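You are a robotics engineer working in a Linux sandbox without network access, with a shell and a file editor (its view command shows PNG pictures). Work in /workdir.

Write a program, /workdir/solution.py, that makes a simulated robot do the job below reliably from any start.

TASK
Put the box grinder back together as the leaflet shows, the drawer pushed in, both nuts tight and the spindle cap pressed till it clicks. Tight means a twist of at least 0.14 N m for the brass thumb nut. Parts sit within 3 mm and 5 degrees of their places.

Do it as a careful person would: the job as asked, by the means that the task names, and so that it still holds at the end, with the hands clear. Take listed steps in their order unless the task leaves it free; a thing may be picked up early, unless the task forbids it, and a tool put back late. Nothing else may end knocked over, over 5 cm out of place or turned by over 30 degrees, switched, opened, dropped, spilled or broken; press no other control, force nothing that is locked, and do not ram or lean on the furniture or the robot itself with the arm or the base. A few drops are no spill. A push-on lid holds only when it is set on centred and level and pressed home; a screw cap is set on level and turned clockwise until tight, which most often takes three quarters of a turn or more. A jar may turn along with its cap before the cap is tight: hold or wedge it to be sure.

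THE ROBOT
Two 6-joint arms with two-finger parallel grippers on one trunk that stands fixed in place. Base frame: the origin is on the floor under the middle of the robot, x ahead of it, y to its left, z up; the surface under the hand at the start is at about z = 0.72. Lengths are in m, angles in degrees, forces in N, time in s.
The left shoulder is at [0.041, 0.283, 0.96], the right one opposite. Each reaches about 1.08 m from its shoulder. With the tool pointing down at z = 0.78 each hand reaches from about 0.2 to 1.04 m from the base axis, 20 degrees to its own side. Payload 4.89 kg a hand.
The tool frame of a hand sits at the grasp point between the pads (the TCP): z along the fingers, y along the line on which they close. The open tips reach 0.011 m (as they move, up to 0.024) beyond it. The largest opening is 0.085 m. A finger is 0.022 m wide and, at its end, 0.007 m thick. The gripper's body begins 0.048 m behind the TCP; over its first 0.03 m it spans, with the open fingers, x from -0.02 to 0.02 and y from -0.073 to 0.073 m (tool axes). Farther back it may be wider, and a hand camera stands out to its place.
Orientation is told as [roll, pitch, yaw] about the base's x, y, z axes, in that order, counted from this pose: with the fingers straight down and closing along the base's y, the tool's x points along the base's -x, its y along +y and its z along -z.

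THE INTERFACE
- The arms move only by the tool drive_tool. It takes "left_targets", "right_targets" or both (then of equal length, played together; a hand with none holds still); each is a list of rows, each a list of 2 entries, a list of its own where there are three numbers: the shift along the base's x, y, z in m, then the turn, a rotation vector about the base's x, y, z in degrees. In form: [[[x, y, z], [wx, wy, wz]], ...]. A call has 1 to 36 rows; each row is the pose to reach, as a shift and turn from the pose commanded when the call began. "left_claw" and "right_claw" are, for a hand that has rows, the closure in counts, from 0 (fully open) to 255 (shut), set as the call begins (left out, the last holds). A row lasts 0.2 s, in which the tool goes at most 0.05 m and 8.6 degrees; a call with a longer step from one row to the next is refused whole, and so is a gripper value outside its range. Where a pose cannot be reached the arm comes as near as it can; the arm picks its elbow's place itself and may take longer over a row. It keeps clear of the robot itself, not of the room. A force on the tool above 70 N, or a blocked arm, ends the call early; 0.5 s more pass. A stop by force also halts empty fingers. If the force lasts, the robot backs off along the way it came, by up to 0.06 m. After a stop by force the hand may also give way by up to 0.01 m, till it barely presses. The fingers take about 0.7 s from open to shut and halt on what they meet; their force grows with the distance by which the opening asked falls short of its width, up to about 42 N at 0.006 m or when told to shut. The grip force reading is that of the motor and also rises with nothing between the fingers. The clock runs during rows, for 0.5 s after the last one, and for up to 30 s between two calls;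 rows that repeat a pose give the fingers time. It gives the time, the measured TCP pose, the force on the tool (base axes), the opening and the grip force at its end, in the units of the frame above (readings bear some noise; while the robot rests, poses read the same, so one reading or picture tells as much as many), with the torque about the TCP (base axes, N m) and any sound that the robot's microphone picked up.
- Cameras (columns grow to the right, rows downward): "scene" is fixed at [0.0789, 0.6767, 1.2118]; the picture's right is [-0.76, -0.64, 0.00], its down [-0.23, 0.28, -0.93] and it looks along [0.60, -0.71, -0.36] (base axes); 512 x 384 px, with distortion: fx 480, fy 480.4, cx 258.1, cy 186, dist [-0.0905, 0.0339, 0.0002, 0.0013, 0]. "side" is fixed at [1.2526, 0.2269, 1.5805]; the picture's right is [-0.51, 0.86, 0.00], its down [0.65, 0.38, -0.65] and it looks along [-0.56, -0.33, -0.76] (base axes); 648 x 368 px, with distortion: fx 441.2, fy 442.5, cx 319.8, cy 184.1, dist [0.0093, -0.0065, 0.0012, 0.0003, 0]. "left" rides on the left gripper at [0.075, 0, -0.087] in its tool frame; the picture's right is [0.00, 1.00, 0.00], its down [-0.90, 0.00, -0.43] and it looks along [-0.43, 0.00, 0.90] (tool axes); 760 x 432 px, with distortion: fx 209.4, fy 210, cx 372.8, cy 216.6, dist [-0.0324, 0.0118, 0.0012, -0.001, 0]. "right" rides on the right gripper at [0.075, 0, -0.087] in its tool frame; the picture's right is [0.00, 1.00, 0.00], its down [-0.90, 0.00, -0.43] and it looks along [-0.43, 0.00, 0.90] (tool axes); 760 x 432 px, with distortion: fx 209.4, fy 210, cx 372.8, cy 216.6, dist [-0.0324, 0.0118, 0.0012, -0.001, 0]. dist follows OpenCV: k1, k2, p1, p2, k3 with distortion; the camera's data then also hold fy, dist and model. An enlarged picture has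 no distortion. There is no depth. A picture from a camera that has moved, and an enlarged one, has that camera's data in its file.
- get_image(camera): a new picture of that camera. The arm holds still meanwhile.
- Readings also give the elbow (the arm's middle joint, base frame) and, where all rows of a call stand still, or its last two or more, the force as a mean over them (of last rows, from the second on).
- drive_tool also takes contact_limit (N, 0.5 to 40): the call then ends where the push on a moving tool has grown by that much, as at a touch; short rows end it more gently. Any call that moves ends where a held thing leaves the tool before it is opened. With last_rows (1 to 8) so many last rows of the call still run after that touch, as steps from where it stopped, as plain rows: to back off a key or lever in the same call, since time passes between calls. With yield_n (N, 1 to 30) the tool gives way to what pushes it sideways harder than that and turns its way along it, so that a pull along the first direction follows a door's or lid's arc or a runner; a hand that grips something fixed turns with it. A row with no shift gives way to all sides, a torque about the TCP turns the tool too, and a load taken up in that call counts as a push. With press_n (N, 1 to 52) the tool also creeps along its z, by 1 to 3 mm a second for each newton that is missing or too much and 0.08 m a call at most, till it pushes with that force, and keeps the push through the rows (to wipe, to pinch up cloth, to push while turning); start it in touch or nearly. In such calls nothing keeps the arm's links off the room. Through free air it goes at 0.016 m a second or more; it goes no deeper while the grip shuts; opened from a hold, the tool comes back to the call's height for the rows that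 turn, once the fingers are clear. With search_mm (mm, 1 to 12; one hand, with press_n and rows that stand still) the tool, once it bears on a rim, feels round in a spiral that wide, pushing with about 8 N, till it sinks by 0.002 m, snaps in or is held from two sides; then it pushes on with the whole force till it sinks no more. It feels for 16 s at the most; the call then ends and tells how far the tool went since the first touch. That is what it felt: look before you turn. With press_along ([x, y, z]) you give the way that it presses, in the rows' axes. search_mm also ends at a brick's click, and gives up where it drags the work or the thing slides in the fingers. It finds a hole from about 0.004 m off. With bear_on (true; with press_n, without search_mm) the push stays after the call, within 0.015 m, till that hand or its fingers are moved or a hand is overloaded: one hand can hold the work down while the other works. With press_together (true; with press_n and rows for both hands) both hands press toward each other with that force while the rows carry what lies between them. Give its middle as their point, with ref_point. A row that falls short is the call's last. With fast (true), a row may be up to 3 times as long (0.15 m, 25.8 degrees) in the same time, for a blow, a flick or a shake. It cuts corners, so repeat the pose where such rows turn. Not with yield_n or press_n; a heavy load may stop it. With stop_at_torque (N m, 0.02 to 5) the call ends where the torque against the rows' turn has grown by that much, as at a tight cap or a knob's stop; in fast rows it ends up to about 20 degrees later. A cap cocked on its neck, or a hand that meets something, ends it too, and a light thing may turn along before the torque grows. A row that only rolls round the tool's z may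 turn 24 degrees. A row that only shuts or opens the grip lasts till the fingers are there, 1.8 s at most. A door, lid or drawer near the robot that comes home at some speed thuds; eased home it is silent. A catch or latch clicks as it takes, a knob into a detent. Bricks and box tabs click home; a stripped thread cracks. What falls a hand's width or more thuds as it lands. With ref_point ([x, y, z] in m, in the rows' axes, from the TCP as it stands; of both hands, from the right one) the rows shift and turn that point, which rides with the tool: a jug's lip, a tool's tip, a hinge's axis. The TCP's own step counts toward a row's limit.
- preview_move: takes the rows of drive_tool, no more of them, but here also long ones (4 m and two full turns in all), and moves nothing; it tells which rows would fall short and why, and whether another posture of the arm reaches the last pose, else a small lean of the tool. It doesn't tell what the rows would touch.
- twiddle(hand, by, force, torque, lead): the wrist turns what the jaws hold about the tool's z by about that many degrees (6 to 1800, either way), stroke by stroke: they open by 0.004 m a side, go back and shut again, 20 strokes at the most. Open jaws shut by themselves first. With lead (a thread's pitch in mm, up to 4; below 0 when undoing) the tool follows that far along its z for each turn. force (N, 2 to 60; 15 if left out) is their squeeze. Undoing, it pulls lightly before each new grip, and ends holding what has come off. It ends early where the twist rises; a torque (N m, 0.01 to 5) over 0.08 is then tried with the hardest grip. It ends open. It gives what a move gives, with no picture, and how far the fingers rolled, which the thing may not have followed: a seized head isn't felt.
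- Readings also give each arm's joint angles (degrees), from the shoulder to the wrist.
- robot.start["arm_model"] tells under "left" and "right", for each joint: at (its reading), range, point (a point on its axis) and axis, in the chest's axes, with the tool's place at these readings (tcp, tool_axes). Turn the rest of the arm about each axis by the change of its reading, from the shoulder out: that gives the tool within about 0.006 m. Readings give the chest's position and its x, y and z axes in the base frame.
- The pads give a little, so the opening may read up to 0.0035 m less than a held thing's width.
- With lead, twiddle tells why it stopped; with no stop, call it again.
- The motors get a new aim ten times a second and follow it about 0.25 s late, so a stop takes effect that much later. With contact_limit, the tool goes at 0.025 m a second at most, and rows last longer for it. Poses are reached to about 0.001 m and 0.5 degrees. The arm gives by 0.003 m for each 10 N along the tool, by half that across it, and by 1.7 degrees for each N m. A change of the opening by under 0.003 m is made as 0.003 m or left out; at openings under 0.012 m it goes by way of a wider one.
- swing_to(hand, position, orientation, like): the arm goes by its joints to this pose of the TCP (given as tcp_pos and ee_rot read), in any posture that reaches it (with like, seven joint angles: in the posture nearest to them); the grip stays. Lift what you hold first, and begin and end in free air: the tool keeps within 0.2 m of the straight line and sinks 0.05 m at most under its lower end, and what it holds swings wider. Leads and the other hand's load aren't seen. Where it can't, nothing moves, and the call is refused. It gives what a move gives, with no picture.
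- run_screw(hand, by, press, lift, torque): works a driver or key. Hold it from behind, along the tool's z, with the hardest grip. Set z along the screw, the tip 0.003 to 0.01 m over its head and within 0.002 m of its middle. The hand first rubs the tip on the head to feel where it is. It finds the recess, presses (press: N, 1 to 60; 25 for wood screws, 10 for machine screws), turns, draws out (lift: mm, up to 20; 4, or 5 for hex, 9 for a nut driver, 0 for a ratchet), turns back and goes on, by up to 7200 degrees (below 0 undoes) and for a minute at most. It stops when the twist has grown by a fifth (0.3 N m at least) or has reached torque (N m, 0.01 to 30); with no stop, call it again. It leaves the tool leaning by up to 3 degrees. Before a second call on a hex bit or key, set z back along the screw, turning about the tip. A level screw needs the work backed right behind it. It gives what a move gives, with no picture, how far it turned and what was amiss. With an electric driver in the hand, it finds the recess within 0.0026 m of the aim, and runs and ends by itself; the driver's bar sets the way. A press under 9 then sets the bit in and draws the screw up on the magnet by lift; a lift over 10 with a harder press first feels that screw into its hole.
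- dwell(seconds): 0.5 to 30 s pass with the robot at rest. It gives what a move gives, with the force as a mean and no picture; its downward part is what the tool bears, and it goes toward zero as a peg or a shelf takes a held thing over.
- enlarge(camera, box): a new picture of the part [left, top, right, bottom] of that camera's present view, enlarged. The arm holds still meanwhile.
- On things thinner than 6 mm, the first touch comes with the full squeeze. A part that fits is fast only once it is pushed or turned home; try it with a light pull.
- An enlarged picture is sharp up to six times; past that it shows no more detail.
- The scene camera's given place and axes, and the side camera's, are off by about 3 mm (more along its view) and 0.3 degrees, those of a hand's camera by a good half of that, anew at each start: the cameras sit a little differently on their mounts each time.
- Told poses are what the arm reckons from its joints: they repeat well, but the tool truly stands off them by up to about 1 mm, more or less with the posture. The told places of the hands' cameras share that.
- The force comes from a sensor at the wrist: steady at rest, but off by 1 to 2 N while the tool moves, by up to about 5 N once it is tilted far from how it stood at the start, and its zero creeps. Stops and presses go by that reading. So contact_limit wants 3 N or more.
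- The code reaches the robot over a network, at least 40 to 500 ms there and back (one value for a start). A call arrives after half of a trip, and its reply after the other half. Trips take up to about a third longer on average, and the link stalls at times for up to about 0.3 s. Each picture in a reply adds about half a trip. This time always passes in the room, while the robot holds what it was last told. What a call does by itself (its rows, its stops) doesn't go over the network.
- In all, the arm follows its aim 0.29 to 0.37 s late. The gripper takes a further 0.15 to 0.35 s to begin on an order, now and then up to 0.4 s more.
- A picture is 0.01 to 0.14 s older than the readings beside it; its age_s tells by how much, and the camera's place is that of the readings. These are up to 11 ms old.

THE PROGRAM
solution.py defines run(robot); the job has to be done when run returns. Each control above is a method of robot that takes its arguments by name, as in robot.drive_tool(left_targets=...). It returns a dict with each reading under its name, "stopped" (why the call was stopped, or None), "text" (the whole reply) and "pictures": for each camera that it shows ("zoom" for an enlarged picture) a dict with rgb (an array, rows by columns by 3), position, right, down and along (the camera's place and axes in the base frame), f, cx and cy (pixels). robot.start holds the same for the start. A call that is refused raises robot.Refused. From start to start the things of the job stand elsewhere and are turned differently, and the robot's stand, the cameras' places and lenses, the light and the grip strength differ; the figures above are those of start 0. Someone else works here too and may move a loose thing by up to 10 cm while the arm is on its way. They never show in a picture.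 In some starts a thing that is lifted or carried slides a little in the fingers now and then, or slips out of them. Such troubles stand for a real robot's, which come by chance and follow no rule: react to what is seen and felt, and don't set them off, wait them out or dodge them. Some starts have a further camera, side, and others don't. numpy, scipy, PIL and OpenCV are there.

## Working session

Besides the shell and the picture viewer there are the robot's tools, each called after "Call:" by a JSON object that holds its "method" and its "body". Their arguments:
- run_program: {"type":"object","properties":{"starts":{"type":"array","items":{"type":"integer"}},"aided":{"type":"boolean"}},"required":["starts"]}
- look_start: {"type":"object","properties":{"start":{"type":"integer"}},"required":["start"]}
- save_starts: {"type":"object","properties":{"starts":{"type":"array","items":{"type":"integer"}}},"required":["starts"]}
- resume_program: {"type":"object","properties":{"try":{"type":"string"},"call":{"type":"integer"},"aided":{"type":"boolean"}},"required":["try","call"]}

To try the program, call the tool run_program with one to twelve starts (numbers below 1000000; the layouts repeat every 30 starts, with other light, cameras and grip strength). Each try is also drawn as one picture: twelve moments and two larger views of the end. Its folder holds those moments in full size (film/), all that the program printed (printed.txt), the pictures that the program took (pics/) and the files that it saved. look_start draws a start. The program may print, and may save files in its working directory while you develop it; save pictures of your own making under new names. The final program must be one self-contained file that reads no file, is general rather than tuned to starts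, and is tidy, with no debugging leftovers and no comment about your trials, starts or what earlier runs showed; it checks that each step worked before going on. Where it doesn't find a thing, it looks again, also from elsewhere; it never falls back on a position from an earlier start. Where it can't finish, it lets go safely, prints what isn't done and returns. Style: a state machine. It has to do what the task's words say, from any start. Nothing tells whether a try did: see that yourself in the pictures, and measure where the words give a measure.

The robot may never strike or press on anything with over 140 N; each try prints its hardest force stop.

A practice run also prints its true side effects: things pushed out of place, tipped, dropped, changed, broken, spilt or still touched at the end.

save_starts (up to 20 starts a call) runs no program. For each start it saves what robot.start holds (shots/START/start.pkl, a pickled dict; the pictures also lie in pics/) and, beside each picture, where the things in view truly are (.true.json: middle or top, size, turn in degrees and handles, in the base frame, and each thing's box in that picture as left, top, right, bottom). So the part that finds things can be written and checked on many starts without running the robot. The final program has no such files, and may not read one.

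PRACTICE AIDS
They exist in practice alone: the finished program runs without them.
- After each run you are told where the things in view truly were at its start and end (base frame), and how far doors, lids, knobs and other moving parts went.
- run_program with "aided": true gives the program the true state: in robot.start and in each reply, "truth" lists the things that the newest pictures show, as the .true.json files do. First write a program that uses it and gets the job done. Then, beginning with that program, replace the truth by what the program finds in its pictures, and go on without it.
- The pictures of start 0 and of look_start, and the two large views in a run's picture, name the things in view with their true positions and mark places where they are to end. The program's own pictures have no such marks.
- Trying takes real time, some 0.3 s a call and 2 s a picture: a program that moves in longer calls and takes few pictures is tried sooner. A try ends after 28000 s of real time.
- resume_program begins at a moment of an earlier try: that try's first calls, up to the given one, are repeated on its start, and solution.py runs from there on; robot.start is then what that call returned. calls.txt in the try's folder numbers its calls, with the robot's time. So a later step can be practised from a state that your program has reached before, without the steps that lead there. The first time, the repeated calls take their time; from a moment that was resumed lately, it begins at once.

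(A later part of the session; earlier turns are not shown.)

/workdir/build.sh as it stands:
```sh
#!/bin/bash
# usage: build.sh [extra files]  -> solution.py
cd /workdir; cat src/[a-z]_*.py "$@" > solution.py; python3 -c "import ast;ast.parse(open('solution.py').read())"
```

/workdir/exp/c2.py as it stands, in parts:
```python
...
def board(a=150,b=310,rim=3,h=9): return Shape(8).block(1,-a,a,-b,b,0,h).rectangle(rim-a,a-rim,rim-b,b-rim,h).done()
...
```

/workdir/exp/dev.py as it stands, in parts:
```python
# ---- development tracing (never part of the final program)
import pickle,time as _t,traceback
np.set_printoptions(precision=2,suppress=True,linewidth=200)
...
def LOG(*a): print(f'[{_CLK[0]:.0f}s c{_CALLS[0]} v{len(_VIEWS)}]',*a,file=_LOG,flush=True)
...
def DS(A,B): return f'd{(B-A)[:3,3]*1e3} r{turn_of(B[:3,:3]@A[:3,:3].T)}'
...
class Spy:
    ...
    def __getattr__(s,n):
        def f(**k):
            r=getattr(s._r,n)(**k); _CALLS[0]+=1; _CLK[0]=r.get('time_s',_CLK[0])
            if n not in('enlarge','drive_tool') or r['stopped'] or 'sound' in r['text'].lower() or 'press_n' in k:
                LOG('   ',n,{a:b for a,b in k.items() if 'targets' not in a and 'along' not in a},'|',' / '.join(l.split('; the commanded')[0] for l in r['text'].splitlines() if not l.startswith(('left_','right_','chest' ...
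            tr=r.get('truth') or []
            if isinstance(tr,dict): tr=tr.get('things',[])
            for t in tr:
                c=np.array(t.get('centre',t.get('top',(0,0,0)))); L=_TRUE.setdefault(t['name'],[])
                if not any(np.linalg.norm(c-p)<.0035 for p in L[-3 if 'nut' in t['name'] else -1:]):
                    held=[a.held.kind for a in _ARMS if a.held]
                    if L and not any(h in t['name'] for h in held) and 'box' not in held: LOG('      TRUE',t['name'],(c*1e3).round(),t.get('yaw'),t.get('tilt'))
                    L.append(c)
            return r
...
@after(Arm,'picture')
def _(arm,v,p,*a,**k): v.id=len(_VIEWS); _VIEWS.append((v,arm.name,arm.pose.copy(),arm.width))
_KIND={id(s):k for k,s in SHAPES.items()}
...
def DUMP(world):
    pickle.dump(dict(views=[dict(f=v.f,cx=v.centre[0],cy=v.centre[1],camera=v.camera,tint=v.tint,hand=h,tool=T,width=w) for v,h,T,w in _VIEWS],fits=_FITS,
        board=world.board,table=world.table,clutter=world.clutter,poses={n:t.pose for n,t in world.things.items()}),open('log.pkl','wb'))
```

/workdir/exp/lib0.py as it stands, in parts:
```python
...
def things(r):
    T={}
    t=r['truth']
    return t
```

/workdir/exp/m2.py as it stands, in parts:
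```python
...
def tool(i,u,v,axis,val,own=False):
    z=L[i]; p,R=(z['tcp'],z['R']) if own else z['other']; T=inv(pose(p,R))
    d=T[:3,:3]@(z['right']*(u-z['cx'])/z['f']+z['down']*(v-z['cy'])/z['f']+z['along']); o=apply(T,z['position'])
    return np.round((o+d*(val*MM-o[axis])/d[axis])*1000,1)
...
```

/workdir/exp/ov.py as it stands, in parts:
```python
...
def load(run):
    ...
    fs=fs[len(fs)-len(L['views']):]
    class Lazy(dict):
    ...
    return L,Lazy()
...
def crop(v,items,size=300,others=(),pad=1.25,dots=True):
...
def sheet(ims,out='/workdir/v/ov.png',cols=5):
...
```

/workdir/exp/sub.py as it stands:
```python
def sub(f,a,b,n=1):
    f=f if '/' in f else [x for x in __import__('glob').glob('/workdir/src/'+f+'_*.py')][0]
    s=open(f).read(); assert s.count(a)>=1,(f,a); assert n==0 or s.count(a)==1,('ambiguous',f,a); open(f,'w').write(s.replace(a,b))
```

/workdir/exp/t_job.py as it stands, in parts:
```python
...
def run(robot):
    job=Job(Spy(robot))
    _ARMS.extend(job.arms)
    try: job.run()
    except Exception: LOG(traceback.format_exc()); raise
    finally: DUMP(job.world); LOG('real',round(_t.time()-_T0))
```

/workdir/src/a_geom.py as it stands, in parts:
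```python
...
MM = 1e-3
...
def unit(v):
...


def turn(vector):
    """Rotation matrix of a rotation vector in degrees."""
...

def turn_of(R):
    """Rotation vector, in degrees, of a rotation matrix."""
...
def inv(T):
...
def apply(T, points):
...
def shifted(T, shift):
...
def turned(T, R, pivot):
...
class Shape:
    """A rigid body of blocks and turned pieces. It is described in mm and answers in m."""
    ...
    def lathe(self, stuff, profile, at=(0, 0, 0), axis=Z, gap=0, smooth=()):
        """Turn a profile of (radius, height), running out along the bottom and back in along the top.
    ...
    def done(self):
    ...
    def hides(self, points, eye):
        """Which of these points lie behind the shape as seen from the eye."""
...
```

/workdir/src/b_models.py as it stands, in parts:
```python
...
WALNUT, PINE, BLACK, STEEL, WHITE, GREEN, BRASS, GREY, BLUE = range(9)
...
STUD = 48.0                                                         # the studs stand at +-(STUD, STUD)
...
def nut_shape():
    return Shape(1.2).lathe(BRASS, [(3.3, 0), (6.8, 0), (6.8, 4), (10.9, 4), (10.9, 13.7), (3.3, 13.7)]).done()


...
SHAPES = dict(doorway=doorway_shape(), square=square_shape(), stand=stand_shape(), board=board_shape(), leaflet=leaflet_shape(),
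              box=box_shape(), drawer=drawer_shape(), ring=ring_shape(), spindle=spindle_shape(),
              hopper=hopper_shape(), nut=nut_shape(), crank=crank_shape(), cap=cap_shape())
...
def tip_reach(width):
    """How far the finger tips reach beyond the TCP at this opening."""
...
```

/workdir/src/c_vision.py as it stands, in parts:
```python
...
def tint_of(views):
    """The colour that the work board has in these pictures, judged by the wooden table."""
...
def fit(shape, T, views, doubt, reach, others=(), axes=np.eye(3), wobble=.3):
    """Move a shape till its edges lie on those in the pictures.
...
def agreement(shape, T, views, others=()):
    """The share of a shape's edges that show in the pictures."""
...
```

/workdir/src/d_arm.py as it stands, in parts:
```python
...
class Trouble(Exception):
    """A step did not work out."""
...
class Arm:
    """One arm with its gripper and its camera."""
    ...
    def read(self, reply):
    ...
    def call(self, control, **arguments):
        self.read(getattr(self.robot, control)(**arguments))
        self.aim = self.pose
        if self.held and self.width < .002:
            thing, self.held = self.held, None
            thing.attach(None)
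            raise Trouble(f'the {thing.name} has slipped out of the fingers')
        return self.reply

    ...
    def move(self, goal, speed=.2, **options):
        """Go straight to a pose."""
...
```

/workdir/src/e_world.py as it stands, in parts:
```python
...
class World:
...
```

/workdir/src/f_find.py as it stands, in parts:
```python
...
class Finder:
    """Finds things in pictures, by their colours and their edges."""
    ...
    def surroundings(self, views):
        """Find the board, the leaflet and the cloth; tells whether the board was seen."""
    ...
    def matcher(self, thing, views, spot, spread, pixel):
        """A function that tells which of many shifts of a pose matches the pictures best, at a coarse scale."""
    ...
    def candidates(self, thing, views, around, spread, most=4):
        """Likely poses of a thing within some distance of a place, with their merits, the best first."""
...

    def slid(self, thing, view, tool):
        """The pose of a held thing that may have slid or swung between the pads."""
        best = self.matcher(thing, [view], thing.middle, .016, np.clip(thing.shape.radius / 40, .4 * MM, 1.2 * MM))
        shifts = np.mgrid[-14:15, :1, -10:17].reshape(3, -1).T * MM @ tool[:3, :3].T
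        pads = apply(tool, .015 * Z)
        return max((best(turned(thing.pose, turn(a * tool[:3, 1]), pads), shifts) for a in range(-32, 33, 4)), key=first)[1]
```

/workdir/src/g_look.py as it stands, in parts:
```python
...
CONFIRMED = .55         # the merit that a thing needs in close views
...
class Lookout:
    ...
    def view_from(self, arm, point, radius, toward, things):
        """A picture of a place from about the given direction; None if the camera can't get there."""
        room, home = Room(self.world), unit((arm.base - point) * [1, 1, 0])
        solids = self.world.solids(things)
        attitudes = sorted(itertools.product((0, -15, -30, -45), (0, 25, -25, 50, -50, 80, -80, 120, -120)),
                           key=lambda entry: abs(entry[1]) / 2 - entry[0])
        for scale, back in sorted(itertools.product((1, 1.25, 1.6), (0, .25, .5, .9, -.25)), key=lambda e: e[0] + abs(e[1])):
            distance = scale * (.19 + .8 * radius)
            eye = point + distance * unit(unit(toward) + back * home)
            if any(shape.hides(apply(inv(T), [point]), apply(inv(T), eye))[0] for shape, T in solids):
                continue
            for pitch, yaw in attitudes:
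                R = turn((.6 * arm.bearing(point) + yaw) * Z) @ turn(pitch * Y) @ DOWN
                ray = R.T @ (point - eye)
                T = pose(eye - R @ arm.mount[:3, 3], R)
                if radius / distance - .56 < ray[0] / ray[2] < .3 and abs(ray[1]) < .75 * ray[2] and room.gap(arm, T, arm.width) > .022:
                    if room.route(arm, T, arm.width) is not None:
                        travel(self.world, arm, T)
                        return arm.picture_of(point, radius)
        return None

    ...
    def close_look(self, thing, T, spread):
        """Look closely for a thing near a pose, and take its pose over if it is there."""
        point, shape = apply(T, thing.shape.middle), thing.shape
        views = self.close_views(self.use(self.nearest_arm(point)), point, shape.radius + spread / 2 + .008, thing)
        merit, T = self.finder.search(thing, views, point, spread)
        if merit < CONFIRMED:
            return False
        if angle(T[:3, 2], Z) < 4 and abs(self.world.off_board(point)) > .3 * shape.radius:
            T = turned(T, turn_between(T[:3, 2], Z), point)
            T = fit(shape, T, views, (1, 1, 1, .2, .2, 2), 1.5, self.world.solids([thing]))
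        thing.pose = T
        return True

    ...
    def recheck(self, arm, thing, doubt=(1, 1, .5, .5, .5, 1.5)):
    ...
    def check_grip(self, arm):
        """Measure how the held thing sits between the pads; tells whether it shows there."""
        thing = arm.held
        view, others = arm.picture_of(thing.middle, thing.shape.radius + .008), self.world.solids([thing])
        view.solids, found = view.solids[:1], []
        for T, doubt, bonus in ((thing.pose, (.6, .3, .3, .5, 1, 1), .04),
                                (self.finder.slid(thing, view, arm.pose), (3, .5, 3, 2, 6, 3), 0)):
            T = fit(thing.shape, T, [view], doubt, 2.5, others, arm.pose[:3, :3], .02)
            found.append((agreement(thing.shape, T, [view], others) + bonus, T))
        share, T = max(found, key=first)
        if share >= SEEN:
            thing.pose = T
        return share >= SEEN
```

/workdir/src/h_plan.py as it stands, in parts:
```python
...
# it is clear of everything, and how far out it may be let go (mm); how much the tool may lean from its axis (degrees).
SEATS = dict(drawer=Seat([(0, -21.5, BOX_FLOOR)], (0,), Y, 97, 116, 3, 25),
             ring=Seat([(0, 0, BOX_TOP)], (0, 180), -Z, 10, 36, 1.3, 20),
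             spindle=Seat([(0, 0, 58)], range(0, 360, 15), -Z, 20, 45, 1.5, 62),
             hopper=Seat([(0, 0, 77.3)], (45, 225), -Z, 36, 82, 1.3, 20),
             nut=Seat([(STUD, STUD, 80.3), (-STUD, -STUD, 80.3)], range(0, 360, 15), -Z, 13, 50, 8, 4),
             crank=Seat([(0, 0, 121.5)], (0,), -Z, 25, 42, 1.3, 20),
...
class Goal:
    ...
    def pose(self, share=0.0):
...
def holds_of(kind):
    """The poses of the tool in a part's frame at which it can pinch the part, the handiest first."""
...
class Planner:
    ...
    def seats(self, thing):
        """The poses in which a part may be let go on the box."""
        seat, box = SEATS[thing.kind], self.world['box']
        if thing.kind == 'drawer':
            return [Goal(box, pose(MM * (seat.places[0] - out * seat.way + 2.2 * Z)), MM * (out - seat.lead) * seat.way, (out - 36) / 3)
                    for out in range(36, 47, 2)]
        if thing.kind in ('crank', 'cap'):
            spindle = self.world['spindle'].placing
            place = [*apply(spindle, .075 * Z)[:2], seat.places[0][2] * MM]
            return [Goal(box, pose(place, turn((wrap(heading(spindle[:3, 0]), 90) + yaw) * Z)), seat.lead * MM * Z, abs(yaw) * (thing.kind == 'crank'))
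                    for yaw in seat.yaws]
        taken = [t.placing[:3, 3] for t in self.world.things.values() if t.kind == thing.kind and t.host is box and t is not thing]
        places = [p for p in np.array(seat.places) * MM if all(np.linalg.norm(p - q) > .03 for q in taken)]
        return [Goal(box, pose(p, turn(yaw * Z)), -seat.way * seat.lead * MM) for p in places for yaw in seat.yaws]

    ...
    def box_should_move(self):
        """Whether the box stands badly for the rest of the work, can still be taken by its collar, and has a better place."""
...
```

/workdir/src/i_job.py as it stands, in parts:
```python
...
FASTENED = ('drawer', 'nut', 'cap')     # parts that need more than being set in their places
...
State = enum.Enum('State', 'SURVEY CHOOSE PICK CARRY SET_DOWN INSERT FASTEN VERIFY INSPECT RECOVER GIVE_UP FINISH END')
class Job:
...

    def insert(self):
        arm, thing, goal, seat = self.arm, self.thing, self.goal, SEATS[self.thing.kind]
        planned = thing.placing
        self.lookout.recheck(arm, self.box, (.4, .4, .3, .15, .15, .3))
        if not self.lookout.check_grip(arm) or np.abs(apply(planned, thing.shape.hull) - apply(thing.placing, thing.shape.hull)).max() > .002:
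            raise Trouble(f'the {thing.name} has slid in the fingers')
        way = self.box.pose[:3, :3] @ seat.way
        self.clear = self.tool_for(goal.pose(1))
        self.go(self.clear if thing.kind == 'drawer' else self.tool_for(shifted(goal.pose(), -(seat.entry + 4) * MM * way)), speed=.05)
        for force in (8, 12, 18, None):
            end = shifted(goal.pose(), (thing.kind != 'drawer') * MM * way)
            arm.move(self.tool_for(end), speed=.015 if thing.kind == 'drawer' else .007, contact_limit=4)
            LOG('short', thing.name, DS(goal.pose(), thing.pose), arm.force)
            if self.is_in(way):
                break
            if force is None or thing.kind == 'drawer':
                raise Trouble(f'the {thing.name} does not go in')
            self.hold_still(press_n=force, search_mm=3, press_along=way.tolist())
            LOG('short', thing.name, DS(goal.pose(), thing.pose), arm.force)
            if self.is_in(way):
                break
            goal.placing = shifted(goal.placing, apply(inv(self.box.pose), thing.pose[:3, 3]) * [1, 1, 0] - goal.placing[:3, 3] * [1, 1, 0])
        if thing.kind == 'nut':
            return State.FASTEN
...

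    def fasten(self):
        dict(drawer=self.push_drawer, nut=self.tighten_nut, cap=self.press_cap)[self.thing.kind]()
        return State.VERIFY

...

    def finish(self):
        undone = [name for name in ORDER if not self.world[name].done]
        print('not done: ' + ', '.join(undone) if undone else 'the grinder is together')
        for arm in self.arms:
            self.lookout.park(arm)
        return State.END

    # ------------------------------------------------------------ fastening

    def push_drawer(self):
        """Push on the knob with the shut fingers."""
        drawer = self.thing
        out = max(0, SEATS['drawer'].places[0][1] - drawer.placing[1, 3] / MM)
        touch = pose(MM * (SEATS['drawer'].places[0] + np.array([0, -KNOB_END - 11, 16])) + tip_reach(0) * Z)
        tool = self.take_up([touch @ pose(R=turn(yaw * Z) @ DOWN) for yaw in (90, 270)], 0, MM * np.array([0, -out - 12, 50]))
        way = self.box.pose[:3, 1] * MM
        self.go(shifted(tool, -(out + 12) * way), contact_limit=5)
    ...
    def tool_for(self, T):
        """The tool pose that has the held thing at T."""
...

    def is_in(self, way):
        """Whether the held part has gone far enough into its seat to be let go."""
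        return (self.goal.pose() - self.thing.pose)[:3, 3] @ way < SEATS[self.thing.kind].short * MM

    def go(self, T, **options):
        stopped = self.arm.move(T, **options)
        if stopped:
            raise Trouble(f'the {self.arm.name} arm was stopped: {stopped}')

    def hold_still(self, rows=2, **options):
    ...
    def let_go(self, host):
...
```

Call:
{"method": "resume_program", "body": {"try": "019_start38", "call": 59}}

```text
start 38: the program ran to its end; ended at 173 s after 24 calls; force stops 0; side effects: grinder drawer is still touched; picture: runs/020_start38/film.png
truly, at the start (base frame, m): grinder box middle [0.855, -0.14, 0.775], turned 109.0 degrees; grounds drawer middle [0.712, -0.302, 0.751], turned 53.0 degrees; burr ring middle [0.836, -0.009, 0.739], turned -23.0 degrees; burr spindle middle [1.044, -0.228, 0.764], turned 136.0 degrees; grinder hopper middle [0.925, 0.125, 0.751], turned 0.0 degrees; grinder crank middle [0.842, -0.476, 0.735], turned -164.0 degrees; brass thumb nut middle [0.869, -0.417, 0.736], turned -107.0 degrees; brass thumb nut middle [0.814, -0.412, 0.736], turned 64.0 degrees; spindle cap middle [0.917, -0.351, 0.737], turned -54.0 degrees
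truly, at the end (base frame, m): grinder box middle [0.645, -0.118, 0.766], turned 94.0 degrees; grounds drawer middle [0.705, -0.114, 0.754], turned 94.0 degrees; burr ring middle [0.836, -0.009, 0.739], turned -23.0 degrees; burr spindle middle [1.044, -0.228, 0.764], turned 136.0 degrees; grinder hopper middle [0.925, 0.125, 0.751], turned 0.0 degrees; grinder crank middle [0.842, -0.476, 0.735], turned -164.0 degrees; brass thumb nut middle [0.869, -0.417, 0.736], turned -107.0 degrees; brass thumb nut middle [0.814, -0.412, 0.736], turned 64.0 degrees; spindle cap middle [0.917, -0.351, 0.737], turned -54.0 degrees; grey work board middle [0.865, -0.12, 0.73], turned -90.0 degrees
(0, 0, 0) at [0. 0. 0.] F [-0.3  -0.17 -0.45] M [ 35. -63.  20.] pitch [0. 0. 0.] 
(20, 0, -1.4) at [19.95 -0.27 -1.5 ] F [-0.27  0.02 -0.77] M [-32. -17.  10.] pitch [0. 0. 0.] 
(45, 0, -1.4) at [45.13 -0.38 -1.6 ] F [ 0.19 -1.02 -1.04] M [ 33.  37. -40.] pitch [ 0.1 -0.1 -0. ] 
(45, 0, -2) at [45.02 -0.47 -1.7 ] F [ 0.54 -0.75 -1.1 ] M [ 37.  87. -30.] pitch [ 0.  -0.1  0. ] 
(45, 0, -2.6) at [44.93 -0.36 -2.5 ] F [-0.16 -0.27 -1.2 ] M [-29.  12. -10.] pitch [0. 0. 0.] 
(45, 0, -3.2) at [44.93 -0.36 -2.5 ] F [-0.13 -0.24 -1.23] M [-39.  13. -10.] pitch [0. 0. 0.] 
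(45, 0, -3.8) at [44.81 -0.55 -3.3 ] F [-0.46 -0.27  0.46] M [  41. -104.    0.] pitch [ 0.1 -0.2 -0. ] 
(45, 0, -1.4) at [44.82 -0.45 -1.5 ] F [-0.57 -0.44 -0.94] M [ 47. -34.   0.] pitch [0. 0. 0.] 
(45, 0, -0.8) at [44.82 -0.45 -1.1 ] F [-0.69 -0.28 -1.54] M [102. 142. -10.] pitch [ 0.1 -0.  -0. ] 
(45, 0, -0.2) at [44.81 -0.55 -1.  ] F [-0.49 -0.55 -2.02] M [ 87. -37.  10.] pitch [ 0.1  0.1 -0. ] 
(45, 0, 0.4) at [44.53 -0.33 -0.8 ] F [-0.29 -0.53 -2.82] M [129. 220. -10.] pitch [ 0.1  0.1 -0. ] 
(45, 0, 1) at [44.22 -0.4  -0.3 ] F [-0.77 -0.48 -4.92] M [ 194.  275. -100.] pitch [ 0.1  0.4 -0. ] 
(45, 0, -1.4) at [45.64 -0.22 -1.5 ] F [-0.21 -0.8  -0.62] M [120.  -0.  10.] pitch [0. 0. 0.] 
(45, 0.8, -1.4) at [44.5   0.48 -1.7 ] F [ 0.21 -2.39 -0.4 ] M [ 106.  -49. -170.] pitch [-0.  -0.1 -0.4] 
(45, 1.4, -1.4) at [44.7   0.56 -1.6 ] F [-1.55 -3.6  -0.36] M [ 116.  -50. -170.] pitch [-0.  -0.  -0.4] 
(45, 2, -1.4) at [44.62  0.77 -1.6 ] F [-0.8  -4.9  -0.45] M [  65.  -66. -290.] pitch [ 0.   0.  -0.6] 
(45, 0, -1.4) at [45.55 -0.11 -2.  ] F [-0.54 -0.66 -0.86] M [-30.   3.   0.] pitch [-0.  -0.1 -0.1] 
(45, -0.8, -1.4) at [44.59 -0.73 -1.1 ] F [-0.58 -0.12 -1.22] M [ 45. -64. -10.] pitch [-0.  -0.1 -0.1] 
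(45, -1.4, -1.4) at [45.16 -1.18 -1.1 ] F [-0.9   1.13 -0.68] M [ 79. -17.  60.] pitch [ 0.1 -0.  -0. ] 
(45, -2, -1.4) at [45.03 -1.57 -1.2 ] F [-0.84  3.34 -0.39] M [ 36. -53. 160.] pitch [ 0.1 -0.1  0.2] 
(45, 0, -1.4) at [45.04 -0.17 -1.4 ] F [-0.48 -0.3  -0.82] M [ -3. -30.   0.] pitch [-0.  -0.1 -0.1] 
(80, 0, -1.4) at [79.53 -0.56 -1.6 ] F [ 0.07 -0.61 -0.96] M [ 64.  45. -10.] pitch [-0.  -0.1 -0.1] 
(30, 0, -1.4) at [30.29 -0.24 -1.9 ] F [ 0.36 -0.53 -0.7 ] M [109. 101.  10.] pitch [-0.  -0.1 -0.1] 
(80, 0, 0.5) at [78.73 -0.59 -2.2 ] F [-0.44 -0.46 -0.4 ] M [ 67. -36.  10.] pitch [-0.  -0.1 -0.1]
```

```bash
cd /workdir && cat > exp/gb.py <<'EOF'
import sys; exec(open('/workdir/exp/ov.py').read().split("if __name__")[0])
res=collections.defaultdict(list); ims=[]
for run in sys.argv[1:]:
    L,V=load(run); seen=set()
    for t,kind,T,ids,others in L['fits']:
        if t.startswith('grip') and kind not in seen:
            seen.add(kind); v=V[ids[0]]; tool=v.l['tool']; sh=SHAPES[kind]
            N=min((tool@inv(h.tool) for h in holds_of(kind)),key=lambda N:np.abs(apply(N,sh.hull)-apply(T,sh.hull)).max())
            F=N
            for k in range(3): F=fit(sh,F,[v],(5,2,5,2,5,2),2,[],tool[:3,:3],.02)
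            d=tool[:3,:3].T@(apply(F,sh.middle)-apply(N,sh.middle))*1e3; r=tool[:3,:3].T@turn_of(F[:3,:3]@N[:3,:3].T)
            res[kind].append([*d,*r,agreement(sh,N,[v]),agreement(sh,F,[v])])
            if kind=='nut' and len(ims)<4: ims+=[crop(v,[(sh,N)],370,pad=1.1),crop(v,[(sh,F)],370,pad=1.1)]
for k,a in res.items(): a=np.array(a); print(k,len(a),np.median(a,0),a.std(0)[:6])
sheet(ims,cols=4)
EOF
python3 exp/gb.py 018_start33 018_start31 019_start32 019_start41 019_start49 019_start53 019_start34 019_start38 019_start39
```

```text
box 7 [ 0.11 -0.12  0.15  0.05  0.05 -0.03  0.89  0.92] [0.44 0.09 0.24 0.21 0.5  0.14]
drawer 9 [-0.34 -0.03  0.26  0.04 -0.34  0.13  0.74  0.82] [0.11 0.06 0.58 0.22 0.43 0.18]
ring 6 [-0.4   0.07  0.07 -0.05 -0.52  0.05  0.83  0.88] [0.28 0.06 0.16 0.16 0.33 0.16]
spindle 5 [-0.41  0.08  0.13  0.16  0.56 -0.46  0.78  0.84] [0.61 0.17 0.99 0.27 0.15 1.03]
hopper 5 [ 0.07 -0.04 -0.29 -0.09  0.12  0.02  0.93  0.95] [0.25 0.04 0.42 0.04 0.12 0.18]
nut 5 [-0.98  0.08 -0.11 -0.43 -1.28 -0.    0.45  0.94] [0.46 0.1  0.31 0.82 0.14 0.01]
crank 1 [-0.41  0.27 -0.56 -0.34 -0.79 -0.4   0.87  0.94] [0. 0. 0. 0. 0. 0.]
```

View /workdir/v/ov.png

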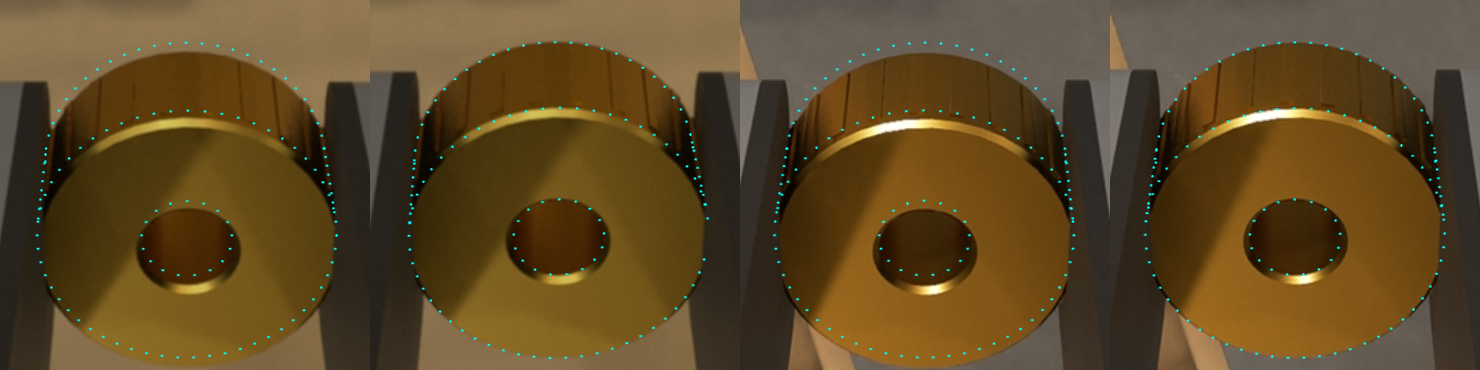

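```bash
cd /workdir && cat > exp/nm.py <<'EOF'
import sys; exec(open('/workdir/exp/ov.py').read().split("if __name__")[0])
data=[]
for run in '018_start33 019_start32 019_start41 019_start49 019_start53'.split():
    L,V=load(run)
    for t,kind,T,ids,others in L['fits']:
        if t.startswith('grip') and kind=='nut':
            v=V[ids[0]]; tool=v.l['tool']; data.append((v,tool,min((tool@inv(h.tool) for h in holds_of(kind)),key=lambda N:np.abs(N-T).sum())))
def test(sh,show=False):
    out=[];ims=[]
    for v,tool,N in data:
        for s in ((-.5,0,0),(-2,0,2),(1,0,-2)):
            F=shifted(N,tool[:3,:3]@s*MM)
            for k in range(3): F=fit(sh,F,[v],(5,2,5,2,5,2),1.5,[],tool[:3,:3],.02)
            d=tool[:3,:3].T@(apply(F,sh.middle)-apply(N,sh.middle))*1e3; r=tool[:3,:3].T@turn_of(F[:3,:3]@N[:3,:3].T)
            out.append([d[0],d[2],r[1],agreement(sh,F,[v])])
        ims.append(crop(v,[(sh,F)],370,pad=1.1))
    out=np.array(out).reshape(-1,3,4)
    if show: sheet(ims[::3][:4],cols=4)
    return out.mean((0,1)),out.std(1).mean(0)
for c,h,b in itertools.product((.5,.7),(3.2,3.4),(4,4.5)):
    sh=Shape(1.2).lathe(BRASS,[(h,0),(7,0),(7,4),(11,b),(11,14-c),(11-c,14),(h+c,14),(h,14-c)]).done()
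    print(c,h,b,*test(sh,(c,h,b)==(.5,3.2,4.5)))
print(*test(SHAPES['nut']))
EOF
python3 exp/nm.py
```

```text
0.5 3.2 4 [-0.93 -0.23 -0.56  0.91] [0.01 0.01 0.01 0.  ]
0.5 3.2 4.5 [-0.17 -1.11  0.37  0.91] [0. 0. 0. 0.]
0.5 3.4 4 [-1.08  0.   -0.57  0.91] [0.   0.   0.01 0.  ]
0.5 3.4 4.5 [-0.25 -0.97  0.38  0.91] [0.01 0.01 0.01 0.  ]
0.7 3.2 4 [-0.81 -0.54 -0.84  0.83] [0.02 0.02 0.12 0.  ]
0.7 3.2 4.5 [ 0.06 -1.56 -0.13  0.84] [0.01 0.01 0.02 0.  ]
0.7 3.4 4 [-0.76 -0.59 -0.51  0.8 ] [0.01 0.02 0.06 0.  ]
0.7 3.4 4.5 [ 0.13 -1.64  0.29  0.81] [0.01 0.01 0.05 0.  ]
[-1.14  0.23 -1.2   0.92] [0.03 0.04 0.03 0.  ]
```

View /workdir/v/ov.png

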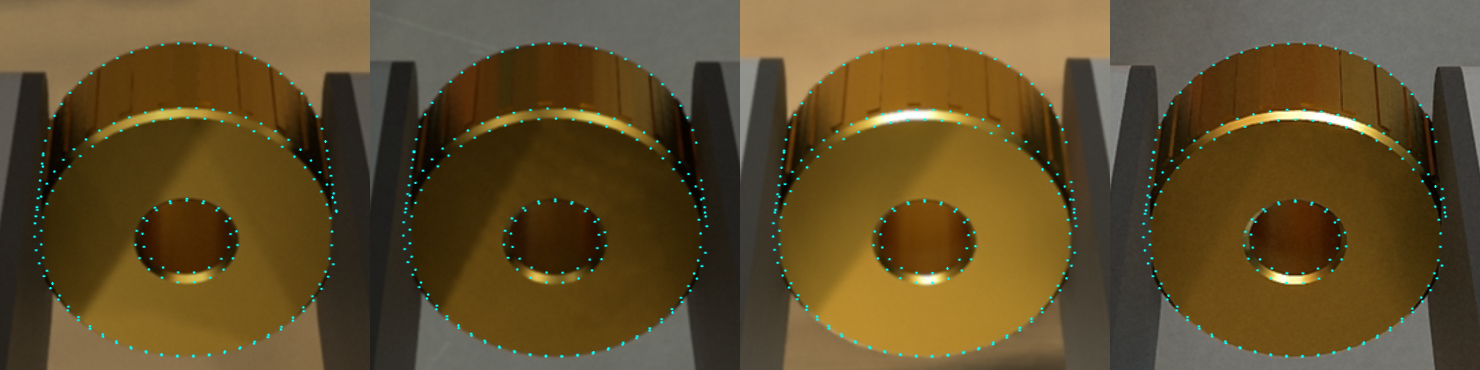

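```bash
cd /workdir && grep -h -A1 "## pick .* nut" runs/018_start33/log.txt runs/019_start{32,41,49,53}/log.txt | grep "  pick" | cut -c1-70; sed -i 's/for h in holds_of(kind)),key/for h in holds_of(kind)[:1]),key/; s/itertools.product((.5,.7),(3.2,3.4),(4,4.5))/itertools.product((.5,),(3.3,),(4,4.3,4.6))/' exp/nm.py; sed -i 's/^def test/def test/; s/return out.mean((0,1)),out.std(1).mean(0)/return out.mean((0,1)),out[:,0,:2].T/' exp/nm.py; python3 exp/nm.py
```

```text
[270s c155 v62]   pick right 0 c0.0 lean 0 tilt 0 (721.4 -336.6 720.5 
[464s c180 v71]   pick right 0 c0.0 lean 0 tilt 0 (808.1 -322.7 720.1 
[556s c208 v83]   pick right 0 c0.0 lean 0 tilt 0 (660.0 -357.2 729.3 
[412s c157 v65]   pick right 0 c0.0 lean 0 tilt 0 (946.7 -345.6 720.7 
[703s c291 v116]   pick right 0 c0.0 lean 0 tilt 0 (685.9 -252.5 729.4
[341s c155 v64]   pick right 0 c0.0 lean 0 tilt 0 (706.3 -344.8 729.5 
[420s c173 v69]   pick left 0 c0.0 lean 0 tilt 0 (531.5 7.1 720.7 y-26
0.5 3.3 4 [-1.    1.28 -0.56  0.91] [[-0.47 -0.41 -1.11 -1.2  -0.65 -0.65 -1.93 -1.8  -0.92 -0.81 -1.28 -1.13 -0.83 -0.76]
 [ 1.3   1.22  0.76  0.82  1.4   1.42  1.61  1.42  1.36  1.13  1.7   1.5   1.15  1.06]]
0.5 3.3 4.3 [-0.53  0.72  0.    0.92] [[-0.06 -0.09 -0.64 -0.74 -0.23 -0.15 -1.17 -1.11 -0.35 -0.43 -0.76 -0.76 -0.51 -0.35]
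 [ 0.82  0.85  0.21  0.29  0.93  0.83  0.67  0.58  0.69  0.71  1.09  1.07  0.79  0.6 ]]
0.5 3.3 4.6 [-0.04  0.16  0.59  0.91] [[ 0.38  0.38 -0.17 -0.17  0.25  0.3  -0.65 -0.6   0.08  0.04 -0.27 -0.25  0.03  0.11]
 [ 0.31  0.3  -0.32 -0.37  0.37  0.3   0.08 -0.    0.21  0.18  0.52  0.49  0.15  0.07]]
[-0.76  1.13  1.73  0.9 ] [[-0.04  0.05 -1.24 -1.29 -0.38 -0.6  -1.88 -1.8  -0.62 -0.53 -0.91 -0.87 -0.43 -0.38]
 [ 0.87  0.74  1.1   1.11  1.22  1.52  1.71  1.59  1.13  0.93  1.38  1.32  0.76  0.7 ]]
```

```bash
cd /workdir && python3 - <<'EOF'
exec(open('exp/sub.py').read())
sub('b',"[(3.3, 0), (6.8, 0), (6.8, 4), (10.9, 4), (10.9, 13.7), (3.3, 13.7)]).done()","""[(3.3, 0), (6.8, 0), (6.8, 4), (11, 4.5), (11, 13.5), (10.5, 14), (3.8, 14), (3.3, 13.5)]).done()""")
sub('h',"[(STUD, STUD, 80.3), (-STUD, -STUD, 80.3)]","[(STUD, STUD, 80.8), (-STUD, -STUD, 80.8)]")
sub('h',"Z, 13, 50, 8, 4)","Z, 13, 50, 7.5, 4)")
sub('f','''    def slid(self, thing, view, tool):
        """The pose of a held thing that may have slid or swung between the pads."""
        best = self.matcher(thing, [view], thing.middle, .016, np.clip(thing.shape.radius / 40, .4 * MM, 1.2 * MM))
        shifts = np.mgrid[-14:15, :1, -10:17].reshape(3, -1).T * MM @ tool[:3, :3].T
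        pads = apply(tool, .015 * Z)
        return max((best(turned(thing.pose, turn(a * tool[:3, 1]), pads), shifts) for a in range(-32, 33, 4)), key=first)[1]
''','''    def slid(self, thing, view, pads):
        """The pose of a held thing that may have sagged or swung between the pads.
        pads: a frame between them, with y along their closing line and z toward the ground."""
        best = self.matcher(thing, [view], thing.middle, .016, np.clip(thing.shape.radius / 40, .4 * MM, 1.2 * MM))
        shifts = np.mgrid[-2:3, :1, -6:17].reshape(3, -1).T * MM @ pads[:3, :3].T
        return max((best(turned(thing.pose, turn(a * pads[:3, 1]), pads[:3, 3]), shifts) for a in range(-42, 43, 3)), key=first)[1]
''')
sub('g','''        for T, doubt, bonus in ((thing.pose, (.6, .3, .3, .5, 1, 1), .04),
                                (self.finder.slid(thing, view, arm.pose), (3, .5, 3, 2, 6, 3), 0)):
            T = fit(thing.shape, T, [view], doubt, 2.5, others, arm.pose[:3, :3], .02)
''','''        closing = arm.pose[:3, 1]
        across = unit(np.cross(Z, closing))
        pads = pose(apply(arm.pose, (tip_reach(arm.width) - .005) * Z), np.stack([across, closing, np.cross(across, closing)], 1))
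        for T, doubt, bonus in ((thing.pose, (.6, .3, .4, .5, 1, 1), .04), (self.finder.slid(thing, view, pads), (1.2, .4, 3, 1, 5, 1.5), 0)):
            T = fit(thing.shape, T, [view], doubt, 2.5, others, pads[:3, :3], .02)
''')
sub('g',"if any(shape.hides(apply(inv(T), [point]), apply(inv(T), eye))[0] for shape, T in solids):","if any(shape.hides(apply(inv(T), [point + .009 * unit(eye - point)]), apply(inv(T), eye))[0] for shape, T in solids):")
sub('g',"        if merit < CONFIRMED:","        if merit < CONFIRMED - .03 * sum(other.host is thing for other in self.world.things.values()):")
sub('d',"if self.held and self.width < .002:","if self.held and (self.width < .002 or 'left the tool' in self.reply['text']):")
sub('h',"pose(MM * (seat.places[0] - out * seat.way + 2.2 * Z)), MM * (out - seat.lead) * seat.way, (out - 36) / 3)","pose(MM * (seat.places[0] - out * seat.way)), MM * ((out - seat.lead) * seat.way + 2 * Z), (out - 36) / 3)")
sub('h',"Y, 97, 116, 3, 25)","Y, 85, 116, 3, 25)")
s=open('src/i_job.py').read()
a=s.index("    def insert(self):"); b=s.index("    def fasten(self):")
s=s[:a]+'''    def insert(self):
        arm, thing = self.arm, self.thing
        planned = apply(thing.placing, thing.shape.hull)
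        self.lookout.recheck(arm, self.box, (.4, .4, .3, .15, .15, .3))
        if not self.lookout.check_grip(arm) or np.abs(apply(thing.placing, thing.shape.hull) - planned).max() > .002:
            raise Trouble(f'the {thing.name} has slid in the fingers')
        self.clear = self.tool_for(self.goal.pose(1))
        if not (self.slide_in() if thing.kind == 'drawer' else self.sink_in()):
            raise Trouble(f'the {thing.name} does not go in')
        if thing.kind == 'crank':
            self.go(self.tool_for(pose(thing.pose[:3, 3] + .5 * MM * Z, self.box.pose[:3, :3])))
        if thing.kind != 'nut':
            self.let_go(self.box)
        return State.FASTEN if thing.kind in FASTENED else State.VERIFY

'''+s[b:]
sub2=s.replace('''    # ------------------------------------------------------------ fastening
''','''    # ------------------------------------------------------------ putting in

    def shortfall(self):
        """How far the held part still has to go into its seat, in mm."""
        LOG('short', self.thing.name, DS(self.goal.pose(), self.thing.pose), self.arm.force)
        return apply(inv(self.box.pose), self.goal.pose()[:3, 3]) @ SEATS[self.thing.kind].way / MM - \\
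            apply(inv(self.box.pose), self.thing.pose[:3, 3]) @ SEATS[self.thing.kind].way / MM

    def slide_in(self):
        """Bring the drawer up to the opening, try it a little to all sides if it butts, and let the walls guide it."""
        arm, seat, axes = self.arm, SEATS['drawer'], self.box.pose[:3, :3] * MM
        before = self.tool_for(self.box.pose @ pose(MM * (seat.places[0] - (seat.entry + 4) * Y)))
        self.go(shifted(before, axes @ (1.5 * Z)), speed=.05)
        for side, up in ((0, 0), (.8, 0), (-.8, 0), (0, -.9), (0, .9), (1.4, -.6), (-1.4, -.6)):
            self.go(shifted(before, axes @ [side, 0, up]), speed=.02)
            if not arm.move(shifted(arm.aim, axes @ (14 * Y)), speed=.005, contact_limit=4.5, yield_n=2):
                arm.move(shifted(arm.aim, axes @ (self.shortfall() * Y)), speed=.015, contact_limit=7, yield_n=2)
                return self.shortfall() < seat.short
            self.shortfall()
        return False

    def sink_in(self):
        """Lower the held part into its seat; where it bears on a rim, feel round for the way in."""
        arm, seat, down = self.arm, SEATS[self.thing.kind], -self.box.pose[:3, 2]
        self.go(self.tool_for(shifted(self.goal.pose(), -(seat.entry + 4) * MM * down)), speed=.05)
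        end = self.tool_for(shifted(self.goal.pose(), MM * down))
        for force in (8, 12, 18):
            arm.move(end, speed=.007, contact_limit=4)
            if self.shortfall() > seat.short:
                self.hold_still(press_n=force, search_mm=3, press_along=down.tolist())
            left = self.shortfall()
            if left <= seat.short:
                return True
            end = shifted(arm.aim, (left + 1) * MM * down)
        return False

    # ------------------------------------------------------------ fastening
''')
a=sub2.index("    def is_in(self, way):"); b=sub2.index("    def go(self, T")
open('src/i_job.py','w').write(sub2[:a]+sub2[b:])
sub('i',"""        return apply(inv(self.box.pose), self.goal.pose()[:3, 3]) @ SEATS[self.thing.kind].way / MM - \\
            apply(inv(self.box.pose), self.thing.pose[:3, 3]) @ SEATS[self.thing.kind].way / MM
""","""        return (self.goal.placing - inv(self.box.pose) @ self.thing.pose)[:3, 3] @ SEATS[self.thing.kind].way / MM
""")
sub('exp/dev.py',"_VIEWS.append((v,arm.name,arm.pose.copy(),arm.width))","_VIEWS.append((_NS(id=v.id,f=v.f,centre=v.centre,camera=v.camera,arm=arm),arm.name,arm.pose.copy(),arm.width))")
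sub('exp/dev.py',"import pickle,","from types import SimpleNamespace as _NS\nimport resource,pickle,")
sub('exp/dev.py',"tint=v.tint,hand","tint=v.arm.tint,hand")
sub('exp/dev.py',"if L and not any(","if L and _CLK[0]>1 and any(k in t['name'] for k in SEATS) | ('grinder' in t['name']) and not any(")
sub('exp/t_job.py',"round(_t.time()-_T0))","round(_t.time()-_T0),'MB',resource.getrusage(0).ru_maxrss>>10)")
EOF
./build.sh exp/dev.py exp/t_job.py
cat > exp/mem.py <<'EOF'
import resource,time
def M(t): print(t,resource.getrusage(0).ru_maxrss>>10,round(time.process_time(),1))
exec(open('/workdir/exp/ov.py').read().split("if __name__")[0]); M('import')
L,V=load('019_start53'); W=World(); F=Finder(W); views=[V[i] for i in range(2,14)]; t=tint_of(views)
for v in views: v.tint=t
M('views'); F.surroundings(views); M('surr')
for n in ('box','hopper','drawer','ring','stand','first nut','second nut','cap','crank','spindle'):
    c=F.candidates(W[n],views,W.board[:3,3],.56); W[n].pose=c[0][1]; print(n,[round(m,2) for m,T in c],end=' '); M('')
class R: pass
r=R(); r.start=pickle.load(open('/workdir/shots/23/start.pkl','rb')); P=Planner(W,[Arm(r,'left'),Arm(r,'right')]); P.box_should_move(); M('plan')
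EOF
python3 exp/mem.py
```

```text
import 89 0.5
views 154 0.7
surr 180 2.7
box [0.93]  180 4.6
hopper [0.95]  180 6.1
drawer [0.88, 0.07, 0.01, -0.12]  180 12.7
ring [0.95, 0.3, 0.16, -1.0]  180 17.8
stand [1.23, 0.24]  180 18.7
first nut [1.16, 0.79]  180 21.7
second nut [0.79]  180 23.5
cap [0.99, 0.23, 0.18, 0.13]  180 26.2
crank [1.08, 0.3, 0.23, -0.05]  180 38.5
spindle [0.85, 0.38, 0.21, 0.06]  180 42.2
plan 180 43.3
```

```bash
cd /workdir
free -m | head -2
```

```text
               total        used        free      shared  buff/cache   available
Mem:            3984         347        3539          13         320        3637
```

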